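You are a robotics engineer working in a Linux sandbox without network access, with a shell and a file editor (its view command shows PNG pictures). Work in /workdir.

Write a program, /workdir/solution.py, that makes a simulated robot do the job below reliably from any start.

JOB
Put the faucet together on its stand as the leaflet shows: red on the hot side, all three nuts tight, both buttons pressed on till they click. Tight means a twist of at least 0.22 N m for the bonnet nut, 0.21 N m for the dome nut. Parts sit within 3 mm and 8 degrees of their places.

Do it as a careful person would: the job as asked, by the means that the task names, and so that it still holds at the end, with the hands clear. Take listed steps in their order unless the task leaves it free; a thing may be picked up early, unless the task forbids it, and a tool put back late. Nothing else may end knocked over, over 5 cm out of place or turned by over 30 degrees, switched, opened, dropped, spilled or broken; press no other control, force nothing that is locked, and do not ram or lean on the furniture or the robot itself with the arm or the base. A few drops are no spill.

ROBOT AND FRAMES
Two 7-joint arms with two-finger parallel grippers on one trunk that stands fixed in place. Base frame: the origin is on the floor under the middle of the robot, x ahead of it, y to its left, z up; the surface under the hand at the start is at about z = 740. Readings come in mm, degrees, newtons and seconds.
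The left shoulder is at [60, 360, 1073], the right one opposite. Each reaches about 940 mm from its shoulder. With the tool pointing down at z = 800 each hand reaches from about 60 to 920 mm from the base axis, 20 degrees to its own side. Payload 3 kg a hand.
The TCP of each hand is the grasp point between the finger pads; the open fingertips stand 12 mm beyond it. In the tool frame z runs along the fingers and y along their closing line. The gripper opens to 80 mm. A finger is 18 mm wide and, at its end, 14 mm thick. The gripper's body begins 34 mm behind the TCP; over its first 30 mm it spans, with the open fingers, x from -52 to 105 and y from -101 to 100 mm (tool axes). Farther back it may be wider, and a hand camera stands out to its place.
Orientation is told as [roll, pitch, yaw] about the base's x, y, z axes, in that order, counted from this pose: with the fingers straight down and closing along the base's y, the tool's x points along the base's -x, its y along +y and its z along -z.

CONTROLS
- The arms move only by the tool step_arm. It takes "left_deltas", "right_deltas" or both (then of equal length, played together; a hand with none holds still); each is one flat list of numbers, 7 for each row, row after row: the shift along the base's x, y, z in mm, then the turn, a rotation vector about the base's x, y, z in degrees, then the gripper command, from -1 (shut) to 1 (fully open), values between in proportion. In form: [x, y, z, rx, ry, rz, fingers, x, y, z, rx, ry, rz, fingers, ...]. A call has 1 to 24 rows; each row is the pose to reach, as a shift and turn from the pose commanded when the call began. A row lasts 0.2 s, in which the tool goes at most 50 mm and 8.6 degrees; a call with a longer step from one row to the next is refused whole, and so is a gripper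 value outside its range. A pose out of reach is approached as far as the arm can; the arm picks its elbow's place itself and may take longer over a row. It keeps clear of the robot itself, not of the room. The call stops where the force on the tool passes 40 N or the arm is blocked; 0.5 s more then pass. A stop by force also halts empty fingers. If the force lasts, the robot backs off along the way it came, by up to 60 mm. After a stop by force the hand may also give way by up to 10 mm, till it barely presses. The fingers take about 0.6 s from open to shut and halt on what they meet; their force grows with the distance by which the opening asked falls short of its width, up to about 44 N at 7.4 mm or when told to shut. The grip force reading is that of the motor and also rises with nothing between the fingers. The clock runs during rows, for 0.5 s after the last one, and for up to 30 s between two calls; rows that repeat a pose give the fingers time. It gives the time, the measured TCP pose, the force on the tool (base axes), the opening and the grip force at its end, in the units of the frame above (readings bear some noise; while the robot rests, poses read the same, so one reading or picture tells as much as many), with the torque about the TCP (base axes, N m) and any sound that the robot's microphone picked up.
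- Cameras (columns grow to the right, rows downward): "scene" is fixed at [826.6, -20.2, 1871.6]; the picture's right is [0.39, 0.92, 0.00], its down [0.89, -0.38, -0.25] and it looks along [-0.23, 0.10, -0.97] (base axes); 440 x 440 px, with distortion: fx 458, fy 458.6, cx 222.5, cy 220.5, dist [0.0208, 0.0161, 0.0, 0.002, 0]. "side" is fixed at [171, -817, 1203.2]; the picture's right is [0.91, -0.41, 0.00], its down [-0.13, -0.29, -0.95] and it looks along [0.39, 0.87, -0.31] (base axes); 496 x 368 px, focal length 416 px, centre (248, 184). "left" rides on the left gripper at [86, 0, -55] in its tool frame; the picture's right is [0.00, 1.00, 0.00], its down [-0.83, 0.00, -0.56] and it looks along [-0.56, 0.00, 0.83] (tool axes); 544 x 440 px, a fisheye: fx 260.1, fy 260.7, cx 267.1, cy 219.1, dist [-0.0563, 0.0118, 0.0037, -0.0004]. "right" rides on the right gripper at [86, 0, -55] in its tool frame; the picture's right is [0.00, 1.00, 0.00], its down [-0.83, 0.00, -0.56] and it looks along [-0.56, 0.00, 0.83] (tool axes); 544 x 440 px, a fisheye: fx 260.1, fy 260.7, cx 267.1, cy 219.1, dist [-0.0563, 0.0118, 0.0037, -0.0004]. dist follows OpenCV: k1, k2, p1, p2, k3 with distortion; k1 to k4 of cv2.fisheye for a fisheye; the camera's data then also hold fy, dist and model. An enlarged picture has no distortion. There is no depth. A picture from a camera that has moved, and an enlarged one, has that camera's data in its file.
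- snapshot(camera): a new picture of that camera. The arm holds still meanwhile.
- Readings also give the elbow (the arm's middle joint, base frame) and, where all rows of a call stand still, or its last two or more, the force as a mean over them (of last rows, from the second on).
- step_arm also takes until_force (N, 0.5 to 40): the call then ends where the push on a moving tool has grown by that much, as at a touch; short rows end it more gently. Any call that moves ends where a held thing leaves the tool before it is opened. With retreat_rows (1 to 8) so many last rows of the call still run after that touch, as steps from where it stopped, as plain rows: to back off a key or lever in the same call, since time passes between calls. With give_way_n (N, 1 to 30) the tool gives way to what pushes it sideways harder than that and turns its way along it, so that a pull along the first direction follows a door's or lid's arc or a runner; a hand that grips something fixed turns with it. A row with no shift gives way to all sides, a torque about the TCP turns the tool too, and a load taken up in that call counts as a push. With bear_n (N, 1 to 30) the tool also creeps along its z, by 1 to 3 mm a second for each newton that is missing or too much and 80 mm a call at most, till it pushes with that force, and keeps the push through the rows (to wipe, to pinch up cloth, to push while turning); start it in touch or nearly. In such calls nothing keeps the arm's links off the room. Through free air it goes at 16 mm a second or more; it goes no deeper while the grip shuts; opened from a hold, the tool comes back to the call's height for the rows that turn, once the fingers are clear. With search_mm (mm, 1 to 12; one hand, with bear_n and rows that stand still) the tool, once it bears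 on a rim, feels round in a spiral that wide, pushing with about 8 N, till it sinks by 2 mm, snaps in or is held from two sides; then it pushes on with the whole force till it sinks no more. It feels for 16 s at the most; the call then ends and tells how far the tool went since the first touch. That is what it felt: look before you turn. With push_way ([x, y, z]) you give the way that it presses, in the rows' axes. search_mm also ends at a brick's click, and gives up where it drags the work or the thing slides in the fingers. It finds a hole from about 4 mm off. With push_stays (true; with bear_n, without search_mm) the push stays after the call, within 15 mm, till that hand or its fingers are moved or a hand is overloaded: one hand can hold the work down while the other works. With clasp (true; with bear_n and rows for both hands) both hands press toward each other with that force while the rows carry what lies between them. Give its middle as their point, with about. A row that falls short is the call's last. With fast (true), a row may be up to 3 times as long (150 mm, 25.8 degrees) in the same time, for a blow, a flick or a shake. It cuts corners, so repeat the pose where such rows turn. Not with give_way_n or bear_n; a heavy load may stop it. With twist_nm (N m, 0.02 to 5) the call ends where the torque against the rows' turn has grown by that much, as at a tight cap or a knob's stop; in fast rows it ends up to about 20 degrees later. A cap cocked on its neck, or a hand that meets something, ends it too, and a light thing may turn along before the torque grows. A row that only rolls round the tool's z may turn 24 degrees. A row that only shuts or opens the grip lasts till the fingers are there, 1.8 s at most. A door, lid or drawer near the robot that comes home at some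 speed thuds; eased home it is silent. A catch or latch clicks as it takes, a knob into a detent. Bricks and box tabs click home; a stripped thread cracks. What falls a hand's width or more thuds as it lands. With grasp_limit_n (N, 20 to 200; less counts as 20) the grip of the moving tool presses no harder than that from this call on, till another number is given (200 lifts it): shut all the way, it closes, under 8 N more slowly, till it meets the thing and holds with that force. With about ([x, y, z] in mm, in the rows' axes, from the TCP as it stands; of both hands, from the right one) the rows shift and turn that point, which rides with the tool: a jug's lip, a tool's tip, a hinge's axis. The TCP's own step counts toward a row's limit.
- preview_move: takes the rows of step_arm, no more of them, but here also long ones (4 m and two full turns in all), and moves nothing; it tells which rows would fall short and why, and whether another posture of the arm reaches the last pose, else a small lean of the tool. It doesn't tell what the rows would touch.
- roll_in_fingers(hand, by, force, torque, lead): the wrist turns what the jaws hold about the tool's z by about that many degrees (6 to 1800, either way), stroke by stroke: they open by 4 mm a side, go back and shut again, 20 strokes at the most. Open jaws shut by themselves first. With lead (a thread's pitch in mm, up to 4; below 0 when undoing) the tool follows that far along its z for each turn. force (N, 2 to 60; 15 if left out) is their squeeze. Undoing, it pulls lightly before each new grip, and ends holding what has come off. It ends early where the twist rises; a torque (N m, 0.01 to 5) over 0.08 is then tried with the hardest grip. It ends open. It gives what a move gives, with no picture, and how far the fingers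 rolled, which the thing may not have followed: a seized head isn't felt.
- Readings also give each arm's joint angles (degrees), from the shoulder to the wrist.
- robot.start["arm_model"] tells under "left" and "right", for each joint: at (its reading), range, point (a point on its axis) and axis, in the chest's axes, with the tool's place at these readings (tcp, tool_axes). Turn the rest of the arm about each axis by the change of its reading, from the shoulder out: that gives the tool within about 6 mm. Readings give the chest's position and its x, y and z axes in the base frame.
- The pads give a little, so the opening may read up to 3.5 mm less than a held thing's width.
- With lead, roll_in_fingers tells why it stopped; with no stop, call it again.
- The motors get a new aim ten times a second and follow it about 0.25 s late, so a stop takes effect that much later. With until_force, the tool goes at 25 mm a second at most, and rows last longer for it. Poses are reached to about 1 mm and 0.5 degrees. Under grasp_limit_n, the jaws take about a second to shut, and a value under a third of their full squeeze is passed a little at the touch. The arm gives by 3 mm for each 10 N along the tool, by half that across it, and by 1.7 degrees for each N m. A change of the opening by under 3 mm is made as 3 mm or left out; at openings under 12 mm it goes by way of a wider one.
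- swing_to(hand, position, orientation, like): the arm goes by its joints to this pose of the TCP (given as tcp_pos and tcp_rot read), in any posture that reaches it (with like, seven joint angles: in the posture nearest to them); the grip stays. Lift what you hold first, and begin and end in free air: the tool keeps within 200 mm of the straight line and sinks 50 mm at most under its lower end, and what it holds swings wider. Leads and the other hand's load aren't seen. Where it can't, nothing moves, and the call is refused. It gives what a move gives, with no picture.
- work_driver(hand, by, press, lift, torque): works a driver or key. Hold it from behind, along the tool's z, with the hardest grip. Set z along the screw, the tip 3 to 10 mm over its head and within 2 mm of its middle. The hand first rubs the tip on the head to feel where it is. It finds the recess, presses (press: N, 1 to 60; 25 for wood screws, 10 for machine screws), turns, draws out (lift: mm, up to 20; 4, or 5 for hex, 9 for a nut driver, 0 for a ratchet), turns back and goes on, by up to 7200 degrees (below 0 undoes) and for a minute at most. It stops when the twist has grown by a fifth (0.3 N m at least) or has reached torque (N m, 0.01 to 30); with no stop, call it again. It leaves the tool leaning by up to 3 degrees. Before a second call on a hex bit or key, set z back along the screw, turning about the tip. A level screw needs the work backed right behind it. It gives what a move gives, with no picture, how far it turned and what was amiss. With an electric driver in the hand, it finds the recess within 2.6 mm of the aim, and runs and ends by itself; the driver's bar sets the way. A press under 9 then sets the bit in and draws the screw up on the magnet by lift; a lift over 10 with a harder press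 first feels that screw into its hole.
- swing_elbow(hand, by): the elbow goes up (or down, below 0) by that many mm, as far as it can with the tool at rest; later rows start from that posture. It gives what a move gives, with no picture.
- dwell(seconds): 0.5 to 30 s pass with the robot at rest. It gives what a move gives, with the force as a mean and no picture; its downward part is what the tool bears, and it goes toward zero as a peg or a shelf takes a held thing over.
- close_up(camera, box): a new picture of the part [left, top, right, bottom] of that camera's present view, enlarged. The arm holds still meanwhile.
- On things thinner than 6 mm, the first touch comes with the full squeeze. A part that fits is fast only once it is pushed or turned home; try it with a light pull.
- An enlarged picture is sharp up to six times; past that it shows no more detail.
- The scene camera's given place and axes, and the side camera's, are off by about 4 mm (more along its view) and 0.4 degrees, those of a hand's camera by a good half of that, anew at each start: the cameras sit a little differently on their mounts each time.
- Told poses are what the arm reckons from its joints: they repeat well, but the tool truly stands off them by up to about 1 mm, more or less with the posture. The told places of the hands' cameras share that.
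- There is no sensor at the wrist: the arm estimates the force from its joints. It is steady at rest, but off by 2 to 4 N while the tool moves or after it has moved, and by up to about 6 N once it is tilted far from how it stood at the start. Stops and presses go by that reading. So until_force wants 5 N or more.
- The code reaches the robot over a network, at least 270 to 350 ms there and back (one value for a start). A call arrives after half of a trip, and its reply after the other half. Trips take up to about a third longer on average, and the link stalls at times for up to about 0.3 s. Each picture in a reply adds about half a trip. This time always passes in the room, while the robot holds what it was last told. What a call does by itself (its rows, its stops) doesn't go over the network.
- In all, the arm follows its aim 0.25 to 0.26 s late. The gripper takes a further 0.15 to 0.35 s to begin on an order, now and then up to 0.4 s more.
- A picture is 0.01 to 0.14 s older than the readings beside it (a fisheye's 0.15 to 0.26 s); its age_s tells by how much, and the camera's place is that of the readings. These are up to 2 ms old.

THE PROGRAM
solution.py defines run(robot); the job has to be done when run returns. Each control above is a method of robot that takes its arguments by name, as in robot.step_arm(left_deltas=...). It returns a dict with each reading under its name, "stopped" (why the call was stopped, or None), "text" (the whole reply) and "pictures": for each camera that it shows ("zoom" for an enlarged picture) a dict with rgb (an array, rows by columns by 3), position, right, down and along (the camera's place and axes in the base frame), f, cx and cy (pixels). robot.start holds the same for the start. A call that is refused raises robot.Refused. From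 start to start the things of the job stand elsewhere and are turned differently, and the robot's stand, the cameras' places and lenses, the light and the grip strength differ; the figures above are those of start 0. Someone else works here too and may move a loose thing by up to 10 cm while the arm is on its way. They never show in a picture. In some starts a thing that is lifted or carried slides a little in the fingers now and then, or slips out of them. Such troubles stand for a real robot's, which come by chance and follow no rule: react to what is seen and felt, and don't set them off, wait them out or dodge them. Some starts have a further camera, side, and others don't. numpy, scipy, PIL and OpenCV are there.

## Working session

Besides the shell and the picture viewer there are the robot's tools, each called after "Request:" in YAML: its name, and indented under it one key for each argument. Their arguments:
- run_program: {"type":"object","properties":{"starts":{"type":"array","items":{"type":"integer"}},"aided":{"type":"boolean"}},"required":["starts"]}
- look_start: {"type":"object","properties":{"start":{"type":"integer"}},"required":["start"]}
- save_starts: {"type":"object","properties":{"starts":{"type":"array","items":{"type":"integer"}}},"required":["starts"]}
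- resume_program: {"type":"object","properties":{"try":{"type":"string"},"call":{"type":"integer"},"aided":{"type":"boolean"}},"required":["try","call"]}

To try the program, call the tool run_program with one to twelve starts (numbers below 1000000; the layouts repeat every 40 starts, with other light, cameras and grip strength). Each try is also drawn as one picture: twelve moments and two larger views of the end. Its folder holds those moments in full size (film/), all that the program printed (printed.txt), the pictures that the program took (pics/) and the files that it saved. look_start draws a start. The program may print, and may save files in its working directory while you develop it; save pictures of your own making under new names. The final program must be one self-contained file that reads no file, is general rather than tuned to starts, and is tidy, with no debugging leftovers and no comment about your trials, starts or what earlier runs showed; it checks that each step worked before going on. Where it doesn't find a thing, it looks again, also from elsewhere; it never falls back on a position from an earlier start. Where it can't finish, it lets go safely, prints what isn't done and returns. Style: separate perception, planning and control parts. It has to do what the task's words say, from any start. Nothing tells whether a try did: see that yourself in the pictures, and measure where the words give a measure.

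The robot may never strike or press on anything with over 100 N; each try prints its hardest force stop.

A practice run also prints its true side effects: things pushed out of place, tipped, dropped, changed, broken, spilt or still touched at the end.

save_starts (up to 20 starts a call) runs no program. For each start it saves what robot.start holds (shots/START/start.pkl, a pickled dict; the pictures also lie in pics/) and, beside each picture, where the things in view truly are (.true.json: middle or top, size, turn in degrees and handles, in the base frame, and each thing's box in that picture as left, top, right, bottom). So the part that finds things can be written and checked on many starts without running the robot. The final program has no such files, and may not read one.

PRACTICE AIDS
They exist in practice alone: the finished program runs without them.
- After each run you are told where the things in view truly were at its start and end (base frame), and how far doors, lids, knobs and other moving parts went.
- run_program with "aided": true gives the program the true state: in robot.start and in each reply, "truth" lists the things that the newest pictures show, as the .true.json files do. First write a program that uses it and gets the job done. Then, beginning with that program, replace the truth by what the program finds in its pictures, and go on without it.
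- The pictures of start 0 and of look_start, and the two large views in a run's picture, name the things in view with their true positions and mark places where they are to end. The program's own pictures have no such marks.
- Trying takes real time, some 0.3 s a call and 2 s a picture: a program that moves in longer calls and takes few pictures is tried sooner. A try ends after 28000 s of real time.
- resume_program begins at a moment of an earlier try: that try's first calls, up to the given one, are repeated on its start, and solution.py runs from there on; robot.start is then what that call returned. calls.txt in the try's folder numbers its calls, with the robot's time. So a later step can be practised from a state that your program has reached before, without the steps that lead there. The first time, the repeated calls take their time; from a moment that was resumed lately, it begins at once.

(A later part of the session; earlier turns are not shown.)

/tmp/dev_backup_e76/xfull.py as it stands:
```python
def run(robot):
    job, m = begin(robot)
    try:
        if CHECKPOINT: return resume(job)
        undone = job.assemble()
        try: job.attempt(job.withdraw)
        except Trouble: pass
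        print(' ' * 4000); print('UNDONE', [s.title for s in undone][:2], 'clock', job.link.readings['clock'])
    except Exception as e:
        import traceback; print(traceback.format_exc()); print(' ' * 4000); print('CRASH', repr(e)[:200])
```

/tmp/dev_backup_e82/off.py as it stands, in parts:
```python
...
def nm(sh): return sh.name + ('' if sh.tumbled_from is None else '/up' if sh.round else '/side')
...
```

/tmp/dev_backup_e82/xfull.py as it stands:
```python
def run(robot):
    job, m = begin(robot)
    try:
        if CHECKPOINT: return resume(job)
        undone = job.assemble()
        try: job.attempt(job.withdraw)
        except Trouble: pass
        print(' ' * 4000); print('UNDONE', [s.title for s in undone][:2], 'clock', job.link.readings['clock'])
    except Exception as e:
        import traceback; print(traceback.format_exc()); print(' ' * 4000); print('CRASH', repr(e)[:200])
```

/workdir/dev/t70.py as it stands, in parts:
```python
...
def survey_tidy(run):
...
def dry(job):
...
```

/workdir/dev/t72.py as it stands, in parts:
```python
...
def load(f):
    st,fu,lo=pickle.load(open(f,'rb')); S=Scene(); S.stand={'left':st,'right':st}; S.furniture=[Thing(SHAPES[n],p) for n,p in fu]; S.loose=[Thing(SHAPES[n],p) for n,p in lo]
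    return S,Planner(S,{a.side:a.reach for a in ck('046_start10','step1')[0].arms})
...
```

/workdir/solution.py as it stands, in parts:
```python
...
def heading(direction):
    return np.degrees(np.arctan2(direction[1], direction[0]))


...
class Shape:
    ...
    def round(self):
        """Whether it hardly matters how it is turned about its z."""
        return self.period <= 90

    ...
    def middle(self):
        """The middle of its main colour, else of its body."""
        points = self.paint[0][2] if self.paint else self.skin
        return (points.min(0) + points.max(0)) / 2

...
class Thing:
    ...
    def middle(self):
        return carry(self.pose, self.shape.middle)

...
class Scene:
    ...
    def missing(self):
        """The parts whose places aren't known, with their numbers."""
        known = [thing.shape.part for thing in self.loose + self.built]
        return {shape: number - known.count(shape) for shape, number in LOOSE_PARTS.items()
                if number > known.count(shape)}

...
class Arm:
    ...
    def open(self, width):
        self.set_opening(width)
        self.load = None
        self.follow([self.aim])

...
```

```bash
cd /workdir/dev; sed -n 215,674p p3_perception.py
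```

```text
            misses.append(offset)
            weights.append(found * min(1.0, 30 / len(offset)) / (0.06 + 0.3 * trace.scale) ** 2)
            tolerances.append(np.maximum(now / 3, 0.4 * trace.scale))
        rows, misses, weights, tolerances = map(np.concatenate, (rows, misses, weights, tolerances))
        step = np.zeros(len(slack))
        for _ in range(6):
            trust = weights / (1 + ((misses - rows @ step) / tolerances) ** 2)
            step = np.linalg.solve(rows.T @ (rows * trust[:, None]) + np.diag(slack ** -2.0),
                                   rows.T @ (trust * misses) - change / slack ** 2)
        change += step
        result.pose = pivot @ small_move(change[:6]) @ inverse(pivot) @ thing.pose
        if camera:
            camera.mount = small_move(change[6:])
        for trace in traces:
            trace.place(result.pose)
    agreement = np.concatenate([trace.agreement() for trace in traces])
    result.score = agreement.sum() / max(len(agreement), 30)
    return result


def confirms(view, thing, screens=()):
    """The share of a thing's edges that a view bears out; 1 if it shows too few of them to tell."""
    trace = Trace(view, thing, screens)
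    return trace.agreement().mean() if len(trace.own) >= 25 else 1.0


def slide_onto_edges(thing, views, shifts, screens=()):
    """The thing at that one of the shifts where the most edges lie under its own."""
    traces = traces_of(thing, views, screens)
    if not traces:
        return Thing(thing.shape, thing.pose)
    support = sum(trace.support(shifts) for trace in traces) / max(30, sum(len(trace.own) for trace in traces))
    return Thing(thing.shape, shifted(thing.pose, shifts[support.argmax()]), support.max())


def grid(first, second, span, spacing):
    """Shifts that fill a square along two directions."""
    ticks = np.arange(-span, span + 1e-6, spacing)
    return (ticks[:, None, None] * first + ticks[None, :, None] * second).reshape(-1, 3)


def paint_score(thing, views, screens=()):
    """How well the colours in the views suit the thing: about 1 at best."""
    total = 0.0
    for colour, weight, points in thing.shape.paint:
        points = carry(thing.pose, points[::len(points) // 80 + 1])
        values = [np.zeros(0)]
        for view in views:
            pixels = view.project(points)[0]
            seen = (view.margin(pixels) > 1) & ~view.hidden(points, screens)
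            values.append(view.share(colour, pixels[None])[0][seen])
        values = np.concatenate(values)
        total += weight * (values.mean() if len(values) else 0.0)
    return total


def centred(shape, pose):
    """The pose, shifted so that the shape's middle lies over the origin."""
    return shifted(pose, -carry(pose, shape.middle) * (X + Y))


class Mosaic:
    """The views' colours, laid out on level planes as if seen from straight above."""

    low, high, spacing = np.array([180.0, -760.0]), np.array([1060.0, 760.0]), 2.5

    def __init__(self, views):
        self.views = views
        ticks = [np.arange(a, b, self.spacing) for a, b in zip(self.low, self.high)]
        self.cells = np.stack(np.meshgrid(*ticks, [0.0], indexing='ij'), -1)[:, :, 0]
        self.planes = {}

    def layer(self, colour, z):
        z = 8 * round(z / 8)
        if z not in self.planes:
            cells, sums, weights = self.cells + Z * z, {}, 1e-6
            for view in self.views:
                pixels = view.project(cells)[0].astype(np.float32)
                weight = (ramp(view.margin(pixels), 0, 15) * unit(view.eye - cells)[..., 2] ** 10).astype(np.float32)
                sums = {name: sums.get(name, 0) + view.share(name, pixels) * weight for name in view.colours}
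                weights += weight
            self.planes[z] = {name: total / weights for name, total in sums.items()}
        return self.planes[z][colour]

    @cached_property
    def table(self):
        """The cells that lie well inside the table's edges."""
        green = cv2.morphologyEx((self.layer('green', TABLE_Z) > 0.4).astype(np.uint8), cv2.MORPH_OPEN, np.ones((9, 9)))
        if not green.any():
            return green == 0
        return cv2.erode(cv2.fillConvexPoly(green, cv2.convexHull(cv2.findNonZero(green)), 1), np.ones((21, 21))) > 0

    def covers(self, thing):
        """Whether a thing is over the table."""
        cell = np.rint((thing.middle[:2] - self.low) / self.spacing).astype(int)
        return np.all((0 <= cell) & (cell < self.table.shape)) and self.table[tuple(cell)]

    def candidates(self, shape, count, known=(), floor=TABLE_Z, leeway=np.inf):
        """The poses on a level floor, clear of known things, at which the colours suit the shape best.

        They lie within a leeway of a known thing that reaches up to that floor.
        """
        best = np.full(self.cells.shape[:2], -np.inf)
        chosen, poses = np.zeros(best.shape, int), []
        height = carry(shape.rests[0], shape.middle)[2]
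        layers = {colour: self.layer(colour, floor + height) for colour in {entry[0] for entry in shape.paint}}
        for rest in shape.rests:
            for yaw in [0] if shape.round else np.arange(-shape.period / 2, shape.period / 2, 5):
                pose = frame(rotation=turn(Z * yaw)) @ centred(shape, rest)
                score = sum(cv2.filter2D(layer, -1, self.kernel(shape, pose, colour), borderType=cv2.BORDER_CONSTANT)
                            for colour, layer in layers.items())
                chosen[score > best] = len(poses)
                best = np.maximum(best, score)
                poses.append(pose)
        best[~self.table] = -np.inf
        gaps = cv2.distanceTransform(1 - self.footprints(known, floor - 3), cv2.DIST_L2, 3)
        best[gaps > leeway / self.spacing] = -np.inf
        best -= 0.5 * self.footprints(known, floor)
        found = []
        for _ in range(count):
            cell = np.unravel_index(best.argmax(), best.shape)
            if best[cell] < 0.15:
                break
            found.append(Thing(shape, shifted(poses[chosen[cell]], self.cells[cell] + Z * floor), best[cell]))
            best[np.linalg.norm(self.cells - self.cells[cell], axis=2) < min(shape.span - 10, 30)] = -np.inf
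        return found

    def footprints(self, things, floor):
        """The cells over which one of the things stands higher than a floor."""
        taken = np.zeros(self.cells.shape[:2], np.uint8)
        for thing in things:
            for solid in thing.shape.solids:
                skin = carry(thing.pose, solid.skin(thing.shape.spacing))
                cells = np.rint((skin[skin[:, 2] > floor + 1, :2] - self.low) / self.spacing).astype(np.int32)
                if len(cells):
                    cv2.fillConvexPoly(taken, cv2.convexHull(cells[:, ::-1].copy()), 1)
        return taken

    def kernel(self, shape, pose, colour):
        entries = [(weight, np.rint(carry(pose, points)[:, :2] / self.spacing).astype(int))
                   for name, weight, points in shape.paint if name == colour]
        half = np.max([np.abs(cells).max(0) for _, cells in entries], axis=0)
        kernel = np.zeros(2 * half + 1, np.float32)
        for weight, cells in entries:
            np.add.at(kernel, tuple((cells + half).T), weight / len(cells))
        return kernel


def facing(views, thing, count=3):
    """Those of the views that show a thing best."""
    shown = [view for view in views if view.shows(thing.middle)]
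    return sorted(shown, key=lambda view: np.linalg.norm(view.eye - thing.middle))[:count]


def about_middle(thing, rotation):
    middle = thing.middle
    return Thing(thing.shape, frame(middle) @ frame(rotation=rotation) @ frame(-middle) @ thing.pose)


def rested(thing):
    """A thing raised or lowered till it touches the table."""
    return Thing(thing.shape, shifted(thing.pose, Z * (TABLE_Z - thing.skin[:, 2].min())))


def laid(shape, place, yaw=0.0):
    """A shape lying on the table with its middle over a place."""
    return Thing(shape, frame((*place[:2], TABLE_Z), turn(Z * yaw)) @ centred(shape, shape.rests[0]))


def at_rest(thing):
    """How a thing will lie once it is let go on the table: a list of one, or of none if that can't be told."""
    part, tilt = thing.shape.part, tilt_of(thing.pose)
    if part.round:
        forms = (part, ON_ITS_SIDE[part], part if part in EITHER_WAY_UP else UPSIDE_DOWN.get(part))
        form = forms[round(tilt / 90)]
        known = form in looks_of(part) and abs(wrap(tilt, 90)) < 18
        return [laid(form, carry(thing.pose, form.middle * Z), heading(thing.pose[:, 2]) + 90)] if known else []
    ups = [thing.pose[:3, :3] @ rest[2, :3] for rest in part.rests]
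    return [rested(about_middle(thing, turn_between(up, Z))) for up in ups if up[2] > 0.95]


def variants(guess):
    """The turns and leans that the colours alone can't tell from a guess."""
    shape = guess.shape
    if shape.round:
        return [about_middle(guess, turn(Z * shape.period * k / 3)) for k in range(3 if shape.period else 1)]
    yaws = (0, -3, 3) if shape is SPOUT or shape.period < 360 else (0, -3, 3, 180, 177, 183)
    if shape.part.round and not shape.leans:
        yaws = range(0, 360, 12)
    things = [about_middle(guess, turn(Z * yaw)) for yaw in yaws]
    if shape is PLATE:
        leans = [X * a for a in (-8, 8)] + [Y * a for a in (-20, -10, 10, 20)]
        things += [rested(about_middle(thing, turn(thing.pose[:3, :3] @ lean))) for thing in things for lean in leans]
    if shape.part is ROD:
        things = [Thing(shape, thing.pose @ frame(Z * along)) for thing in things for along in range(-24, 25, 8)]
    if shape is SPOUT:
        things += [rested(about_middle(thing, turn(np.cross(thing.pose[:3, 0], Z) * a)))
                   for thing in things for a in (-9, 9)]
    return things


def refit(thing, views, screens=(), reach=2.5):
    """A lying thing fitted to the views; its score is the product of its edges' and its colours'.

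    A long one counts as lying flat unless it clearly leans: chrome looks thinner than it is, and so farther.
    """
    shape = thing.shape
    close = sum(np.linalg.norm(view.eye - thing.middle) < 250 for view in views)
    level = [4, 4, 1.0 * (close > 1 and shape is not SPOUT), 0, 0, 6 if shape.period else 0]
    fits = [fit(flat, views, level, screens, reach) for flat in (at_rest(thing) if shape.leans else [thing])]
    if shape.leans:
        leaning = fit(thing, views, [4, 4, 3, 5, 5, 6], screens, reach)
        if leaning.skin[:, 2].min() < TABLE_Z - 1.5:
            leaning = fit(rested(leaning), views, level, screens, reach)
        if shape.part.round:        # its x stays level
            axis, level_way = leaning.pose[:3, 2], unit(np.cross(Z, leaning.pose[:3, 2]))
            leaning.pose = frame(leaning.position, np.stack([level_way, np.cross(axis, level_way), axis], 1))
        if not fits or leaning.score > fits[0].score + LEAN_MARGIN[shape is SPOUT]:
            fits = [leaning]
    if shape.paint:
        fits[0].score *= ramp(paint_score(fits[0], views, screens), 0.0, 0.45)
    return fits[0]


def settle(guesses, views, screens=(), spread=6):
    """The best fit that lies near one of the guesses."""
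    slid = [slide_onto_edges(guess, views, grid(X, Y, spread, 1.2), screens) for guess in guesses]
    slid.sort(key=lambda thing: -thing.score)
    return max((refit(thing, views, screens) for thing in slid[:4]), key=lambda thing: thing.score)


def relocate(thing, views, screens, doubtful):
    """A lying part fitted anew to close views; if it is doubtful, also as it would look had it fallen otherwise."""
    if thing.shape is ROD:
        return fit(thing, views, [1.5, 1.5, 0, 2, 2, 0], screens, reach=4)
    fits = [refit(thing, views, screens), settle(variants(thing), views, screens, 4)]
    fits += [settle(variants(laid(shape, thing.middle)), views, screens, 11)
             for shape in looks_of(thing.shape.part) if doubtful and shape is not thing.shape]
    return max(fits, key=lambda other: other.score - 0.06 * (other.pose[:3, 2] @ thing.pose[:3, 2] < 0.8))


def refit_held(thing, tool, view, screens):
    """A held part fitted to a view, after it may have slid between the pads.

    A round one is taken to slide only straight down: one view tells too little of its distance and its tilt.
    """
    closing = tool[:3, 1]
    down = unit(closing * closing[2] - Z)
    pivot = frame(tool[:3, 3], np.stack([np.cross(closing, down), closing, down], 1))
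    is_round = thing.shape.part.round
    probe = Thing(ROD_KNOB if thing.shape.part is ROD else thing.shape, thing.pose)
    across = np.arange(-60, 60.1, 1.5) if thing.shape in (GASKET, PLATE) else np.zeros(1)
    shifts = (across[:, None, None] * pivot[:3, 0] + np.arange(-6, 15, 0.75)[:, None] * down).reshape(-1, 3)
    fits = [fit(guess, [view], [0.1, 0.5, 1.5, 0, 0, 0], screens, pivot=pivot)
            for guess in (probe, slide_onto_edges(probe, [view], shifts, screens))]
    if not is_round:
        fits = [fit(guess, [view], [2, 0.3, 2, 0.5, 4, 0.5], screens, pivot=pivot) for guess in fits]
    best = fits[int(fits[1].score > fits[0].score + 0.12)]
    pose = shifted(thing.pose, down * (down @ (best.position - thing.position))) if is_round else best.pose
    return Thing(thing.shape, pose, best.score)


def shows_seat(view, mouth):
    """Whether a valve holds a seat: then its mouth looks black, else brass or brown."""
    return view.share('black', view.project(carry(mouth, band(1, 9, 0)))[0][None]).mean() > 0.4


def find_offered(thing, hand, view):
    """A part in the other hand, between whose pads it may have sagged or slid."""
    sagged = [Thing(thing.shape, hand.pose @ frame(rotation=turn(Y * angle)) @ inverse(hand.pose) @ thing.pose)
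              for angle in range(-16, 17, 4)]
    shifts = grid(hand.pose[:3, 0], hand.pose[:3, 2], 15, 1.25)
    slid = sorted((slide_onto_edges(guess, [view], shifts, [hand]) for guess in sagged), key=lambda guess: -guess.score)
    return max((fit(guess, [view], [2, 1, 2, 2, 2, 2], [hand], pivot=hand.pose) for guess in slid[:4]),
               key=lambda guess: guess.score)


def find_tip(rod, tool, view, screens):
    """The held rod, turned about the fingers till its tip lies where the view shows its edges to end."""
    tip, past = (Trace(view, Thing(shape, rod.pose), screens) for shape in (ROD_TIP, PAST_ROD_TIP))
    if len(tip.own) < 18 or not len(past.own):
        return rod
    shifts = grid(np.cross(tool[:3, 1], rod.pose[:3, 2]), tool[:3, 1] / 3, 10, 0.33)
    support = tip.support(shifts) / len(tip.own) - 0.5 * past.support(shifts) / len(past.own)
    shift = shifts[np.argmax(support - 0.015 * np.linalg.norm(shifts, axis=1))]
    swing = turn_between(rod.position - tool[:3, 3], rod.position + shift - tool[:3, 3])
    return Thing(rod.shape, frame(tool[:3, 3], swing) @ frame(-tool[:3, 3]) @ rod.pose, rod.score)


def overlap(a, b):
    return max(np.mean(b.distance(a.skin) < -1), np.mean(a.distance(b.skin) < -1)) > 0.15


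def supported(thing, others):
    """Whether a thing lies on the table or touches one of the others."""
    skin = thing.skin
    gap = min(other.distance(skin).min() for other in others)
    return gap < 5 or skin[:, 2].max() < TABLE_Z + 45


def paint_scores(thing, shifts, turns, views):
    """How well the views' colours suit a thing after each of many shifts and turns about its middle."""
    scores = np.zeros(len(shifts))
    for colour, weight, points in thing.shape.paint:
        arms = carry(thing.pose, points[::len(points) // 45 + 1]) - thing.middle
        points = thing.middle + shifts[:, None] + arms @ turns.transpose(0, 2, 1)
        pixels = [view.project(points)[0] for view in views]
        seen = np.array([view.margin(spots) > 1 for view, spots in zip(views, pixels)])
        values = np.array([view.share(colour, spots) for view, spots in zip(views, pixels)])
        scores += weight * (values * seen).sum((0, 2)) / np.maximum(seen.sum((0, 2)), 1.5 * len(arms))
        scores -= np.maximum(TABLE_Z - points[..., 2].min(1), 0) / 50 * (weight > 0)
    return scores


def drift_onto_colours(guess, views):
    """A long thing, shifted and turned till its colours agree best with those of the views.

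    Many turns and slopes try their luck by random steps; the worse ones drop out as the steps get shorter.
    """
    random = np.random.default_rng(0)
    turns = np.array([turn(Z * yaw) @ turn(guess.pose[:3, 0] * slope)
                      for yaw in range(0, 360, 15) for slope in (-28, 0, 28)])
    shifts = np.zeros((len(turns), 3))
    for spread, count in zip(np.geomspace(13, 1.5, 16), np.geomspace(72, 3, 16).astype(int)):
        steps = random.normal(0, spread, (2, 1200 // count, len(turns), 3))
        steps[:, 0] = 0
        shifts, turns = shifts + steps[0], turn(steps[1].reshape(-1, 3)).reshape(-1, *turns.shape) @ turns
        scores = paint_scores(guess, shifts.reshape(-1, 3), turns.reshape(-1, 3, 3), views).reshape(len(shifts), -1)
        lines = np.argsort(-scores.max(0))[:count]
        shifts, turns = (array[scores.argmax(0)[lines], lines] for array in (shifts, turns))
    return Thing(guess.shape, shifted(about_middle(guess, turns[0]).pose, shifts[0]))


def slanting_fits(shape, mosaic, known):
    """Fits of a long thing that may lie anyhow on or against others."""
    fits = []
    for height in (10, 35, 60, 85):
        for guess in mosaic.candidates(shape, 2, known, TABLE_Z + height, shape.span - 14):
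            views = facing(mosaic.views, guess, 6)
            if len(views) > 1:
                thing = drift_onto_colours(guess, views)
                turned = [thing] + [about_middle(thing, turn(thing.pose[:3, 2] * 180))] * (shape in (GASKET, PLATE))
                fits += [refit(fit(other, views, [6, 6, 6, 8, 8, 6], known, 6), views, known) for other in turned]
    return [thing for thing in fits if supported(thing, known)]


def level_fits(shape, count, mosaic, known, floor=TABLE_Z, leeway=np.inf):
    """Fits of a thing at so many of its likeliest places on a floor."""
    return [settle(variants(guess), facing(mosaic.views, guess), known)
            for guess in mosaic.candidates(shape, count, known, floor, leeway)]


def stray_fits(part, count, mosaic, known):
    """Fits of a part that may lie any way up, also on or against known things."""
    flat = [thing for thing in known if thing.shape in (STAND, HOLDER, RACK, GASKET, PLATE)]
    floors = {round(carry(thing.pose, thing.shape.solids[0].high)[2]) for thing in flat}
    fits = []
    for shape in looks_of(part):
        fits += level_fits(shape, count, mosaic, known)
        if shape.leans:
            fits += slanting_fits(shape, mosaic, known)
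        else:
            fits += [thing for floor in floors for thing in level_fits(shape, 2, mosaic, known, floor, 0)]
    return fits


class Scene:
    """What is known to be on the table."""

    def __init__(self):
        self.stand = {}         # its pose as each hand sees it
        self.furniture = []     # the leaflet, the rack and the rod's holder
        self.loose = []         # the parts that lie about
        self.built = []         # the parts on the stand, in its frame
        self.refuted = []       # parts that a close look did not find where they were thought to be
        self.upset = False      # whether a part has been lost, so that it or others may have fallen over

    def things(self, side, without=None, built=None):
        """All things but one, as a hand sees them, with all or so many of the parts on the stand."""
        stand = self.stand[side]
        faucet = [Thing(STAND, stand)] + [Thing(part.shape, stand @ part.pose) for part in self.built[:built]]
        return [thing for thing in faucet + self.furniture + self.loose if thing is not without]

    def around(self, side, thing, span=150):
        """The other things that may hide one."""
        return [other for other in self.things(side, thing) if other.distance(thing.middle) < span]

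    def lying(self, part):
        return [thing for thing in self.loose if thing.shape.part is part]

    def missing(self):
        """The parts whose places aren't known, with their numbers."""
        known = [thing.shape.part for thing in self.loose + self.built]
        return {shape: number - known.count(shape) for shape, number in LOOSE_PARTS.items()
                if number > known.count(shape)}

    def admit(self, side, fits, least):
        """Take the best of the fits for missing parts, if they are good and clear of known things."""
        def merit(thing):
            refuted = sum(other.shape is thing.shape and apart(other.pose, thing.pose) < 12 for other in self.refuted)
            sunk = any(other.distance(thing.skin).min() < -2 for other in self.things(side) if other not in self.loose)
            return thing.score - 0.12 * refuted - 0.2 * sunk

        for thing in sorted(fits, key=merit, reverse=True):
            if thing.score > least and thing.shape.part in self.missing() \
                    and not any(overlap(thing, other) for other in self.things(side)):
                self.loose.append(thing)

    def unexplained(self, side, views):
        return Mosaic([view.ignoring(self.things(side)) for view in views])

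    def find_furniture(self, side, mosaic):
        for shape in LEAFLET, RACK, HOLDER:
            old = [thing for thing in self.furniture if thing.shape is shape]
            known = [thing for thing in self.things(side) if thing.shape not in (shape, ROD)]
            fits = [refit(thing, facing(mosaic.views, thing), known) for thing in old]
            fits += [thing for thing in level_fits(shape, 4, mosaic, known)
                     if thing.score > 0.25 and not any(overlap(thing, other) for other in known)]
            self.furniture = [thing for thing in self.furniture if thing not in old]
            self.furniture += sorted(fits, key=lambda thing: thing.score)[-1:]

    def take_stock(self, side, views):
        """Forget the parts that the views don't bear out; find the furniture, and the parts that lie upright."""
        self.upset, mosaic = bool(self.loose or self.built), Mosaic(views)
        self.loose = [thing for thing in self.loose if thing.shape is ROD
                      or refit(thing, facing(views, thing), self.around(side, thing)).score > 0.38]
        if GASKET in self.missing():
            self.admit(side, level_fits(GASKET, 4, mosaic, self.things(side), TABLE_Z + RACK.height), 0.3)
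        self.find_furniture(side, mosaic)
        self.find_upright(side, views, 0.5 if self.upset else 0.3)

    def find_upright(self, side, views, least):
        mosaic, known = self.unexplained(side, views), self.things(side)
        self.admit(side, [thing for part, count in self.missing().items() if part is not ROD
                          for thing in level_fits(part, count + 3, mosaic, known)], least)

    def find_strays(self, side, views):
        mosaic, known = self.unexplained(side, views), self.things(side)
        self.admit(side, [thing for part, count in self.missing().items()
                          for thing in stray_fits(part, count + 3, mosaic, known) if mosaic.covers(thing)], 0.3)

    def expect_rod(self):
        """The thin rod doesn't show from afar while it stands in its holder."""
        if ROD in self.missing():
            self.loose += [Thing(ROD, holder.pose @ frame(ROD_SOCKET)) for holder in self.furniture
                           if holder.shape is HOLDER]

    def review(self, side, view):
        """Forget the parts that a view shows to be gone, and look in it for the missing ones."""
        count = len(self.loose)
        for thing in [thing for thing in self.loose if thing.shape is not ROD]:
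            others = self.around(side, thing)
            spots = carry(thing.pose, thing.shape.paint[0][2][::7])
            if view.shows(spots, 15).all() and view.hidden(spots, others).mean() < 0.2:
                if refit(thing, [view], others).score < 0.2 and settle([thing], [view], others).score < 0.25:
                    self.loose.remove(thing)
        if len(self.loose) < count:
            self.find_upright(side, [view], 0.45)
```

```bash
cd /workdir/dev; cat t70.py; cat t72.py; cat t75.py; ls /workdir/runs 2>/dev/null | tail -12; ls /workdir
```

```text
# first survey of a tidy run, then a dry run of the plan
from rv import *
import sys,time,os
lib.log=lambda *a,**k:None
def desc(e):
    if not e: return 'NONE'
    tool=e.thing.pose@e.grasp.pose
    return '%s@%s %s cost %.1f w %.0f lean %.0f yaw %.0f slant %s'%(nm(e.thing.shape),e.thing.middle.round(),e.side,e.cost,e.grasp.width,180-tilt_of(tool),heading(-tool[:3,0]),np.round(e.grasp.slant,2))
def zooms(run): return sorted(glob.glob('/workdir/runs/%s/pics/*_zoom.json'%run),key=lambda x:int(x.split('/')[-1].split('_')[0]))
def tview(arm,f,o=80):
    j={k:np.array(v) if isinstance(v,list) else v for k,v in json.load(open(f)).items()}; j['rgb']=np.array(Image.open(f.replace('.json','.png')).convert('RGB'))
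    return View(j,arm.camera,Thing(gripper(o),pose_of_picture(j)@inverse(arm.eye)))
def survey_tidy(run):
    job,_=ck('046_start10','step1'); S=Scene(); job.scene=S; job.planner=Planner(S,{a.side:a.reach for a in job.arms})
    for a in job.arms: a.camera=Camera()
    F=zooms(run); V=[tview(job.arms[k>3],F[k]) for k in range(8)]
    for a,vs in zip(job.arms,(V[:4],V[4:])): a.camera.table_colour=np.median([v.rgb[::4,::4] for v in vs],axis=(0,1,2))
    guess=Mosaic(V).candidates(STAND,1)[0]; k=8
    for arm in job.arms[::-1]:
        n=sum(arm.reach.cost(tool_pose(guess.position+(x,y*arm.outward,130+z),-yaw*arm.outward))<np.inf for x,y,z,yaw in ((-50,0,60,0),(40,0,0,0),(0,-20,0,90),(0,50,60,90),(-40,0,0,175),(20,20,60,175)))
        vs=[tview(arm,f) for f in F[k:k+n]]; k+=n
        job.circle=lambda *a: vs; job.calibrate(arm,guess)
    del job.circle
    S.take_stock('right',V); S.expect_rod()
    return job,V
def dry(job):
    S,P=job.scene,job.planner
    def shift(e):
        print('  shift',desc(e)); pose=P.resting_place(e.side,e.thing,e.grasp)[1]; S.loose.remove(e.thing); p=Thing(e.thing.shape,pose); S.loose+=at_rest(p) or [p]
    for step in STEPS:
        if step.shape in (CARTRIDGES['red'],SPOUT):
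            things=P.shut_in()
            while (e:=P.shifting([t for t in things if t in S.loose])): shift(e)
        for _ in range(8):
            e=P.fetching(step)
            if e: break
            e2=P.shifting(S.lying(step.shape))
            if not e2: break
            shift(e2)
        if not e: print('STUCK',step.title); return
        (e.cost>7 or np.any(e.grasp.slant)) and print('  fetch',desc(e))
        S.loose.remove(e.thing); S.built.append(step.part)
    print('plan ok')
if __name__=='__main__':
  for run in sys.argv[1:]:
    job,V=survey_tidy(run); print(run,job.scene.stand['right'][:3,3],'missing',[s.name for s in job.scene.missing()],len(job.scene.furniture),flush=True); dry(job)
from t70 import *
def load(f):
    st,fu,lo=pickle.load(open(f,'rb')); S=Scene(); S.stand={'left':st,'right':st}; S.furniture=[Thing(SHAPES[n],p) for n,p in fu]; S.loose=[Thing(SHAPES[n],p) for n,p in lo]
    return S,Planner(S,{a.side:a.reach for a in ck('046_start10','step1')[0].arms})
if __name__=='__main__':
    S,P=load('/tmp/s31.pkl'); S.built=[s.part for s in STEPS[:4]]; sp=S.lying(SPOUT)[0]
    S.loose=[t for t in S.loose if t.shape not in (GASKET,PLATE)]
    ob=Obstacles(S.things('right',sp),sp.position)
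    for side in ('left','right'):
        R=P.reaches[side]; rows=[]
        for k,g0 in enumerate(upright_grasps(sp)):
            for lean in range(-52,53,4):
              for corner in (0,5):
                g=leaned(g0,lean,corner); tool=sp.pose@g.pose
                rise=max(0,TABLE_Z+1-lowest_point(tool,g.opening))
                tool=shifted(tool,Z*rise)
                post=R.posture(tool); hi=R.posture(at_height(tool,928))
                if max(post[0],hi[0])<740:
                    c,b=ob.clearance(Thing(gripper(g.width+5),tool))
                    rows.append((k,lean,corner,round(rise,1),np.round(post).tolist(),round(hi[0]),round(c,1),b and nm(b.shape),ob.meet(R.limbs(tool)),round(R.cost(tool),1)))
        print(side,len(rows))
        for r in [r for r in rows if r[6]>-2 and r[3]<9][:28]: print(*r)
from t70 import *
def sheet(run,p,lo=0,hi=9999,n=6,maxd=330,crop=70):
    T=[];p=np.array(p,float)
    for f in zooms(run):
        k=int(os.path.basename(f).split('_')[0])
        if not lo<=k<=hi: continue
        j={a:np.array(b) if isinstance(b,list) else b for a,b in json.load(open(f)).items()}
        q=carry(inverse(pose_of_picture(j)),p); u=np.array([j['cx'],j['cy']])+j['f']*q[:2]/q[2]
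        if q[2]>0 and np.all((u>60)&(u<484)) and np.linalg.norm(q)<maxd: T.append((k,f,u,j['f']*crop/q[2],np.linalg.norm(q)))
    print(run,[(t[0],round(t[4])) for t in T])
    T=[T[int(i)] for i in np.linspace(0,len(T)-1,n)] if T else []
    out=[]
    for k,f,u,h,d in T:
        im=cv2.imread(f.replace('.json','.png')); s=160/h
        im=cv2.warpAffine(im,np.array([[s,0,160-s*u[0]],[0,s,160-s*u[1]]]),(320,320),flags=cv2.INTER_CUBIC); cv2.putText(im,str(k),(4,20),0,0.7,(0,255,255),2); out.append(im)
    return np.hstack(out+[np.zeros((320,320,3),np.uint8)]*(n-len(out)))
if __name__=='__main__':
    cv2.imwrite('/tmp/m.png',np.vstack([sheet('072_start32',(479,112,762),1400,maxd=260,crop=55),sheet('072_start36',(739,54,761),200,maxd=270,crop=95)]))
070_start30
071_start30
072_start21
072_start22
072_start32
072_start33
072_start34
072_start35
072_start36
072_start37
072_start38
072_start39
dev
mont.py
pics
runs
shots
solution.py
start0
truth.py
```

```bash
cd /workdir/dev; export OMP_NUM_THREADS=1; python build.py xfull.py >/dev/null; cp /tmp/final_v2.py /workdir/solution.py; cat build.py | head -30
cat > t90.py <<'E'
from t70 import *
for run in sys.argv[1:]:
    job,V=survey_tidy(run); S=job.scene
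    pickle.dump((S.stand['right'],[(nm(t.shape),t.pose) for t in S.furniture],[(nm(t.shape),t.pose) for t in S.loose]),open('/tmp/s%s.pkl'%run[-2:],'wb'))
    pickle.dump(V,open('/tmp/v%s.pkl'%run[-2:],'wb')) if 0 else 0
    print(run,S.stand['right'][:3,3].round(),heading(S.stand['right'][:,0]),[s.name for s in S.missing()])
    for t in S.furniture+S.loose: print('  ',nm(t.shape),t.middle.round(),round(t.score,2))
    sys.stdout.flush()
    dry(job)
E
(python t90.py 072_start33 > /tmp/o33.txt 2>&1 &) ; cat /workdir/runs/072_start32/printed.txt | cut -c1-100; cat /workdir/runs/072_start33/printed.txt | cut -c1-100; ls /workdir/runs/072_start32; cat off.py | head -50
```

```text
import glob,sys,base64
d='/workdir/dev/'
src=''.join(open(f).read().rstrip()+'\n\n\n' for f in sorted(glob.glob(d+'p[0-9]_*.py')))
ck=''
if len(sys.argv)>2:
    f=glob.glob('/workdir/runs/%s*/ck_%s_*.pkl'%(sys.argv[2],sys.argv[3]))[0]; print(f)
    ck=base64.b64encode(open(f,'rb').read()).decode()
open('/workdir/solution.py','w').write(src+open(d+'harness.py').read()+'CHECKPOINT=%r\n'%ck+open(d+sys.argv[1]).read())
Done: the gasket.
Done: the deck plate.
Done: the valve seat on the hot side.
Done: the valve seat on the cold side.
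Trouble: the spout is not where it was.
Trouble: the spout is not where it was.
Trouble: the spout has moved.
Trouble: the fingers met something beside the spout.
Done: the cartridge on the hot side.
Done: the cartridge on the cold side.
Trouble: the bonnet nut is not where it was.
Done: the bonnet nut on the hot side.
Done: the bonnet nut on the cold side.
Done: the spout.
Done: the dome nut.
Trouble: the right arm was stopped: stopped in row 4 (right hand): the held thing left the tool; the
Done: the trim sleeve on the hot side.
Trouble: the right arm was stopped: stopped in row 2 (right hand): the held thing left the tool; the
Trouble: the trim sleeve has moved.
Trouble: the trim sleeve has moved.
Trouble: the trim sleeve has moved.
Trouble: the trim sleeve has moved.
Trouble: the trim sleeve is not where it was.
Trouble: no hand can take the trim sleeve.
Trouble: the trim sleeve has moved.
Trouble: the trim sleeve is not where it was.
Trouble: the trim sleeve has moved.
Trouble: the trim sleeve has moved.
Trouble: the trim sleeve is not where it was.
Giving up: 12 tries were not enough.
Not done: the trim sleeve on the cold side, the handle on the hot side, the handle on the cold side,
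Done: the gasket.
Done: the deck plate.
Done: the valve seat on the hot side.
Done: the valve seat on the cold side.
Done: the cartridge on the hot side.
Done: the cartridge on the cold side.
Done: the bonnet nut on the hot side.
Done: the bonnet nut on the cold side.
Trouble: the spout has moved.
Done: the spout.
Trouble: no hand can take the dome nut.
Trouble: no hand can take the dome nut.
Trouble: no hand can take the dome nut.
Trouble: the dome nut has moved.
Trouble: no hand can take the dome nut.
Trouble: the dome nut has moved.
Trouble: no hand can take the dome nut.
Trouble: no hand can take the dome nut.
Trouble: no hand can take the dome nut.
Trouble: no hand can take the dome nut.
Trouble: no hand can take the dome nut.
Trouble: no hand can take the dome nut.
Giving up: 12 tries were not enough.
Not done: the dome nut, the trim sleeve on the hot side, the trim sleeve on the cold side, the handl
calls.txt
film
film.png
pics
printed.txt
solution.py
from viz import *
import lib,pickle,glob,data
np.set_printoptions(precision=2,suppress=True,linewidth=200)
def nm(sh): return sh.name + ('' if sh.tumbled_from is None else '/up' if sh.round else '/side')
SHAPES = {nm(s): s for s in [STAND, HOLDER, RACK, LEAFLET, *LOOSE_PARTS, *ON_ITS_SIDE.values(), *UPSIDE_DOWN.values()]}
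class U(pickle.Unpickler):
    def persistent_load(s,k): return None if k=='link' else getattr(lib,k[6:]) if k.startswith('class ') else SHAPES[k]
def ck(run,name):
    n,d,more=U(open(glob.glob('/workdir/runs/%s*/ck_%s_*.pkl'%(run,name))[0],'rb')).load()
    job=Job.__new__(Job); job.__dict__.update(d); job.scene.__dict__.setdefault('refuted',[]); job.planner=Planner(job.scene,{a.side:a.reach for a in job.arms}); return job,more
def short(a): return '%s@%s y%.1f t%.1f s%.2f'%(nm(a.shape),a.position.round(1),heading(a.pose[:,0]),tilt_of(a.pose),a.score) if isinstance(a,Thing) else str(a)[:200]
lib.log=lambda *a,**k: print(*map(short,a))
Thing.__repr__=short
def mkscene(s):
    st,fu,lo=pickle.load(open('/workdir/dev/scenes.pkl','rb'))[s]; S=Scene(); S.stand={'left':st,'right':st}; S.furniture=[Thing(SHAPES[n],p) for n,p in fu]; S.loose=[Thing(SHAPES[n],p) for n,p in lo]
    return S,Planner(S,{a.side:a.reach for a in ck('031','cartridges')[0].arms})
def plot(S,mark=(),size=640,more=()):
    im=np.full((size,size,3),255,np.uint8); k=size/1000
    pts=[(t.skin,(255,0,0) if t in mark else (0,0,255) if t in more else None) for t in [*S.things('right'),*more]]
    for sk,c in pts:
        for p in sk[np.argsort(sk[:,2])]:
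            g=int(np.clip(200-(p[2]-740)*1.6,0,200)); cv2.circle(im,(int((500-p[1])*k),int((1200-p[0])*k)),1,c or (g,g,g),-1)
    return im
```

```bash
cd /workdir/dev; awk -F'[ .:]' '$1>=1330' /workdir/runs/072_start32/calls.txt | cut -c1-150 | head -20; python - <<'E'
import json,glob
for f in sorted(glob.glob('/workdir/shots/36/pics/*.true.json'))[:2]:
    j=json.load(open(f))
    for t in (j if isinstance(j,list) else j.get('things',[])):
        if 'spout' in str(t.get('name')) : print(f,t)
E
ls /workdir/shots | tr '\n' ' '
```

```text
1330 2510.1 s step_arm
1331 2510.4 s close_up
1332 2512.7 s step_arm
1333 2513.1 s close_up
1334 2515.6 s step_arm
1335 2515.9 s close_up
1336 2518.0 s step_arm
1337 2518.4 s close_up
1338 2530.8 s step_arm
1339 2535.2 s step_arm
1340 2535.5 s close_up
1341 2537.9 s step_arm
1342 2538.3 s close_up
1343 2541.7 s step_arm
1344 2542.1 s close_up
1345 2543.7 s step_arm
1346 2544.1 s close_up
1347 2547.3 s step_arm
1348 2547.7 s close_up
1349 2549.2 s step_arm
0 1 10 11 12 13 14 15 16 17 18 19 2 3 4 5 6 7 8 9 
```

```bash
cd /workdir/dev; export OMP_NUM_THREADS=1; python - <<'E'
import glob,os,json,cv2,numpy as np
F=sorted(glob.glob('/workdir/runs/072_start32/pics/*_zoom.json'),key=lambda x:int(x.split('/')[-1].split('_')[0]))
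F=[f for f in F if int(os.path.basename(f).split('_')[0])>=1400]
out=[]
for f in F:
    j=json.load(open(f)); k=int(os.path.basename(f).split('_')[0])
    if j['position'][2]>1080: continue
    im=cv2.resize(cv2.imread(f.replace('.json','.png')),(176,176),interpolation=cv2.INTER_AREA)
    cv2.putText(im,'%d z%d'%(k,j['position'][2]),(2,14),0,0.5,(0,255,255),1); out.append(im)
print(len(F),len(out))
out=out[:80]
while len(out)%10: out.append(out[0]*0)
cv2.imwrite('/tmp/m.png',np.vstack([np.hstack(out[i:i+10]) for i in range(0,len(out),10)]))
E
cat /tmp/o33.txt
```

```text
127 60
```

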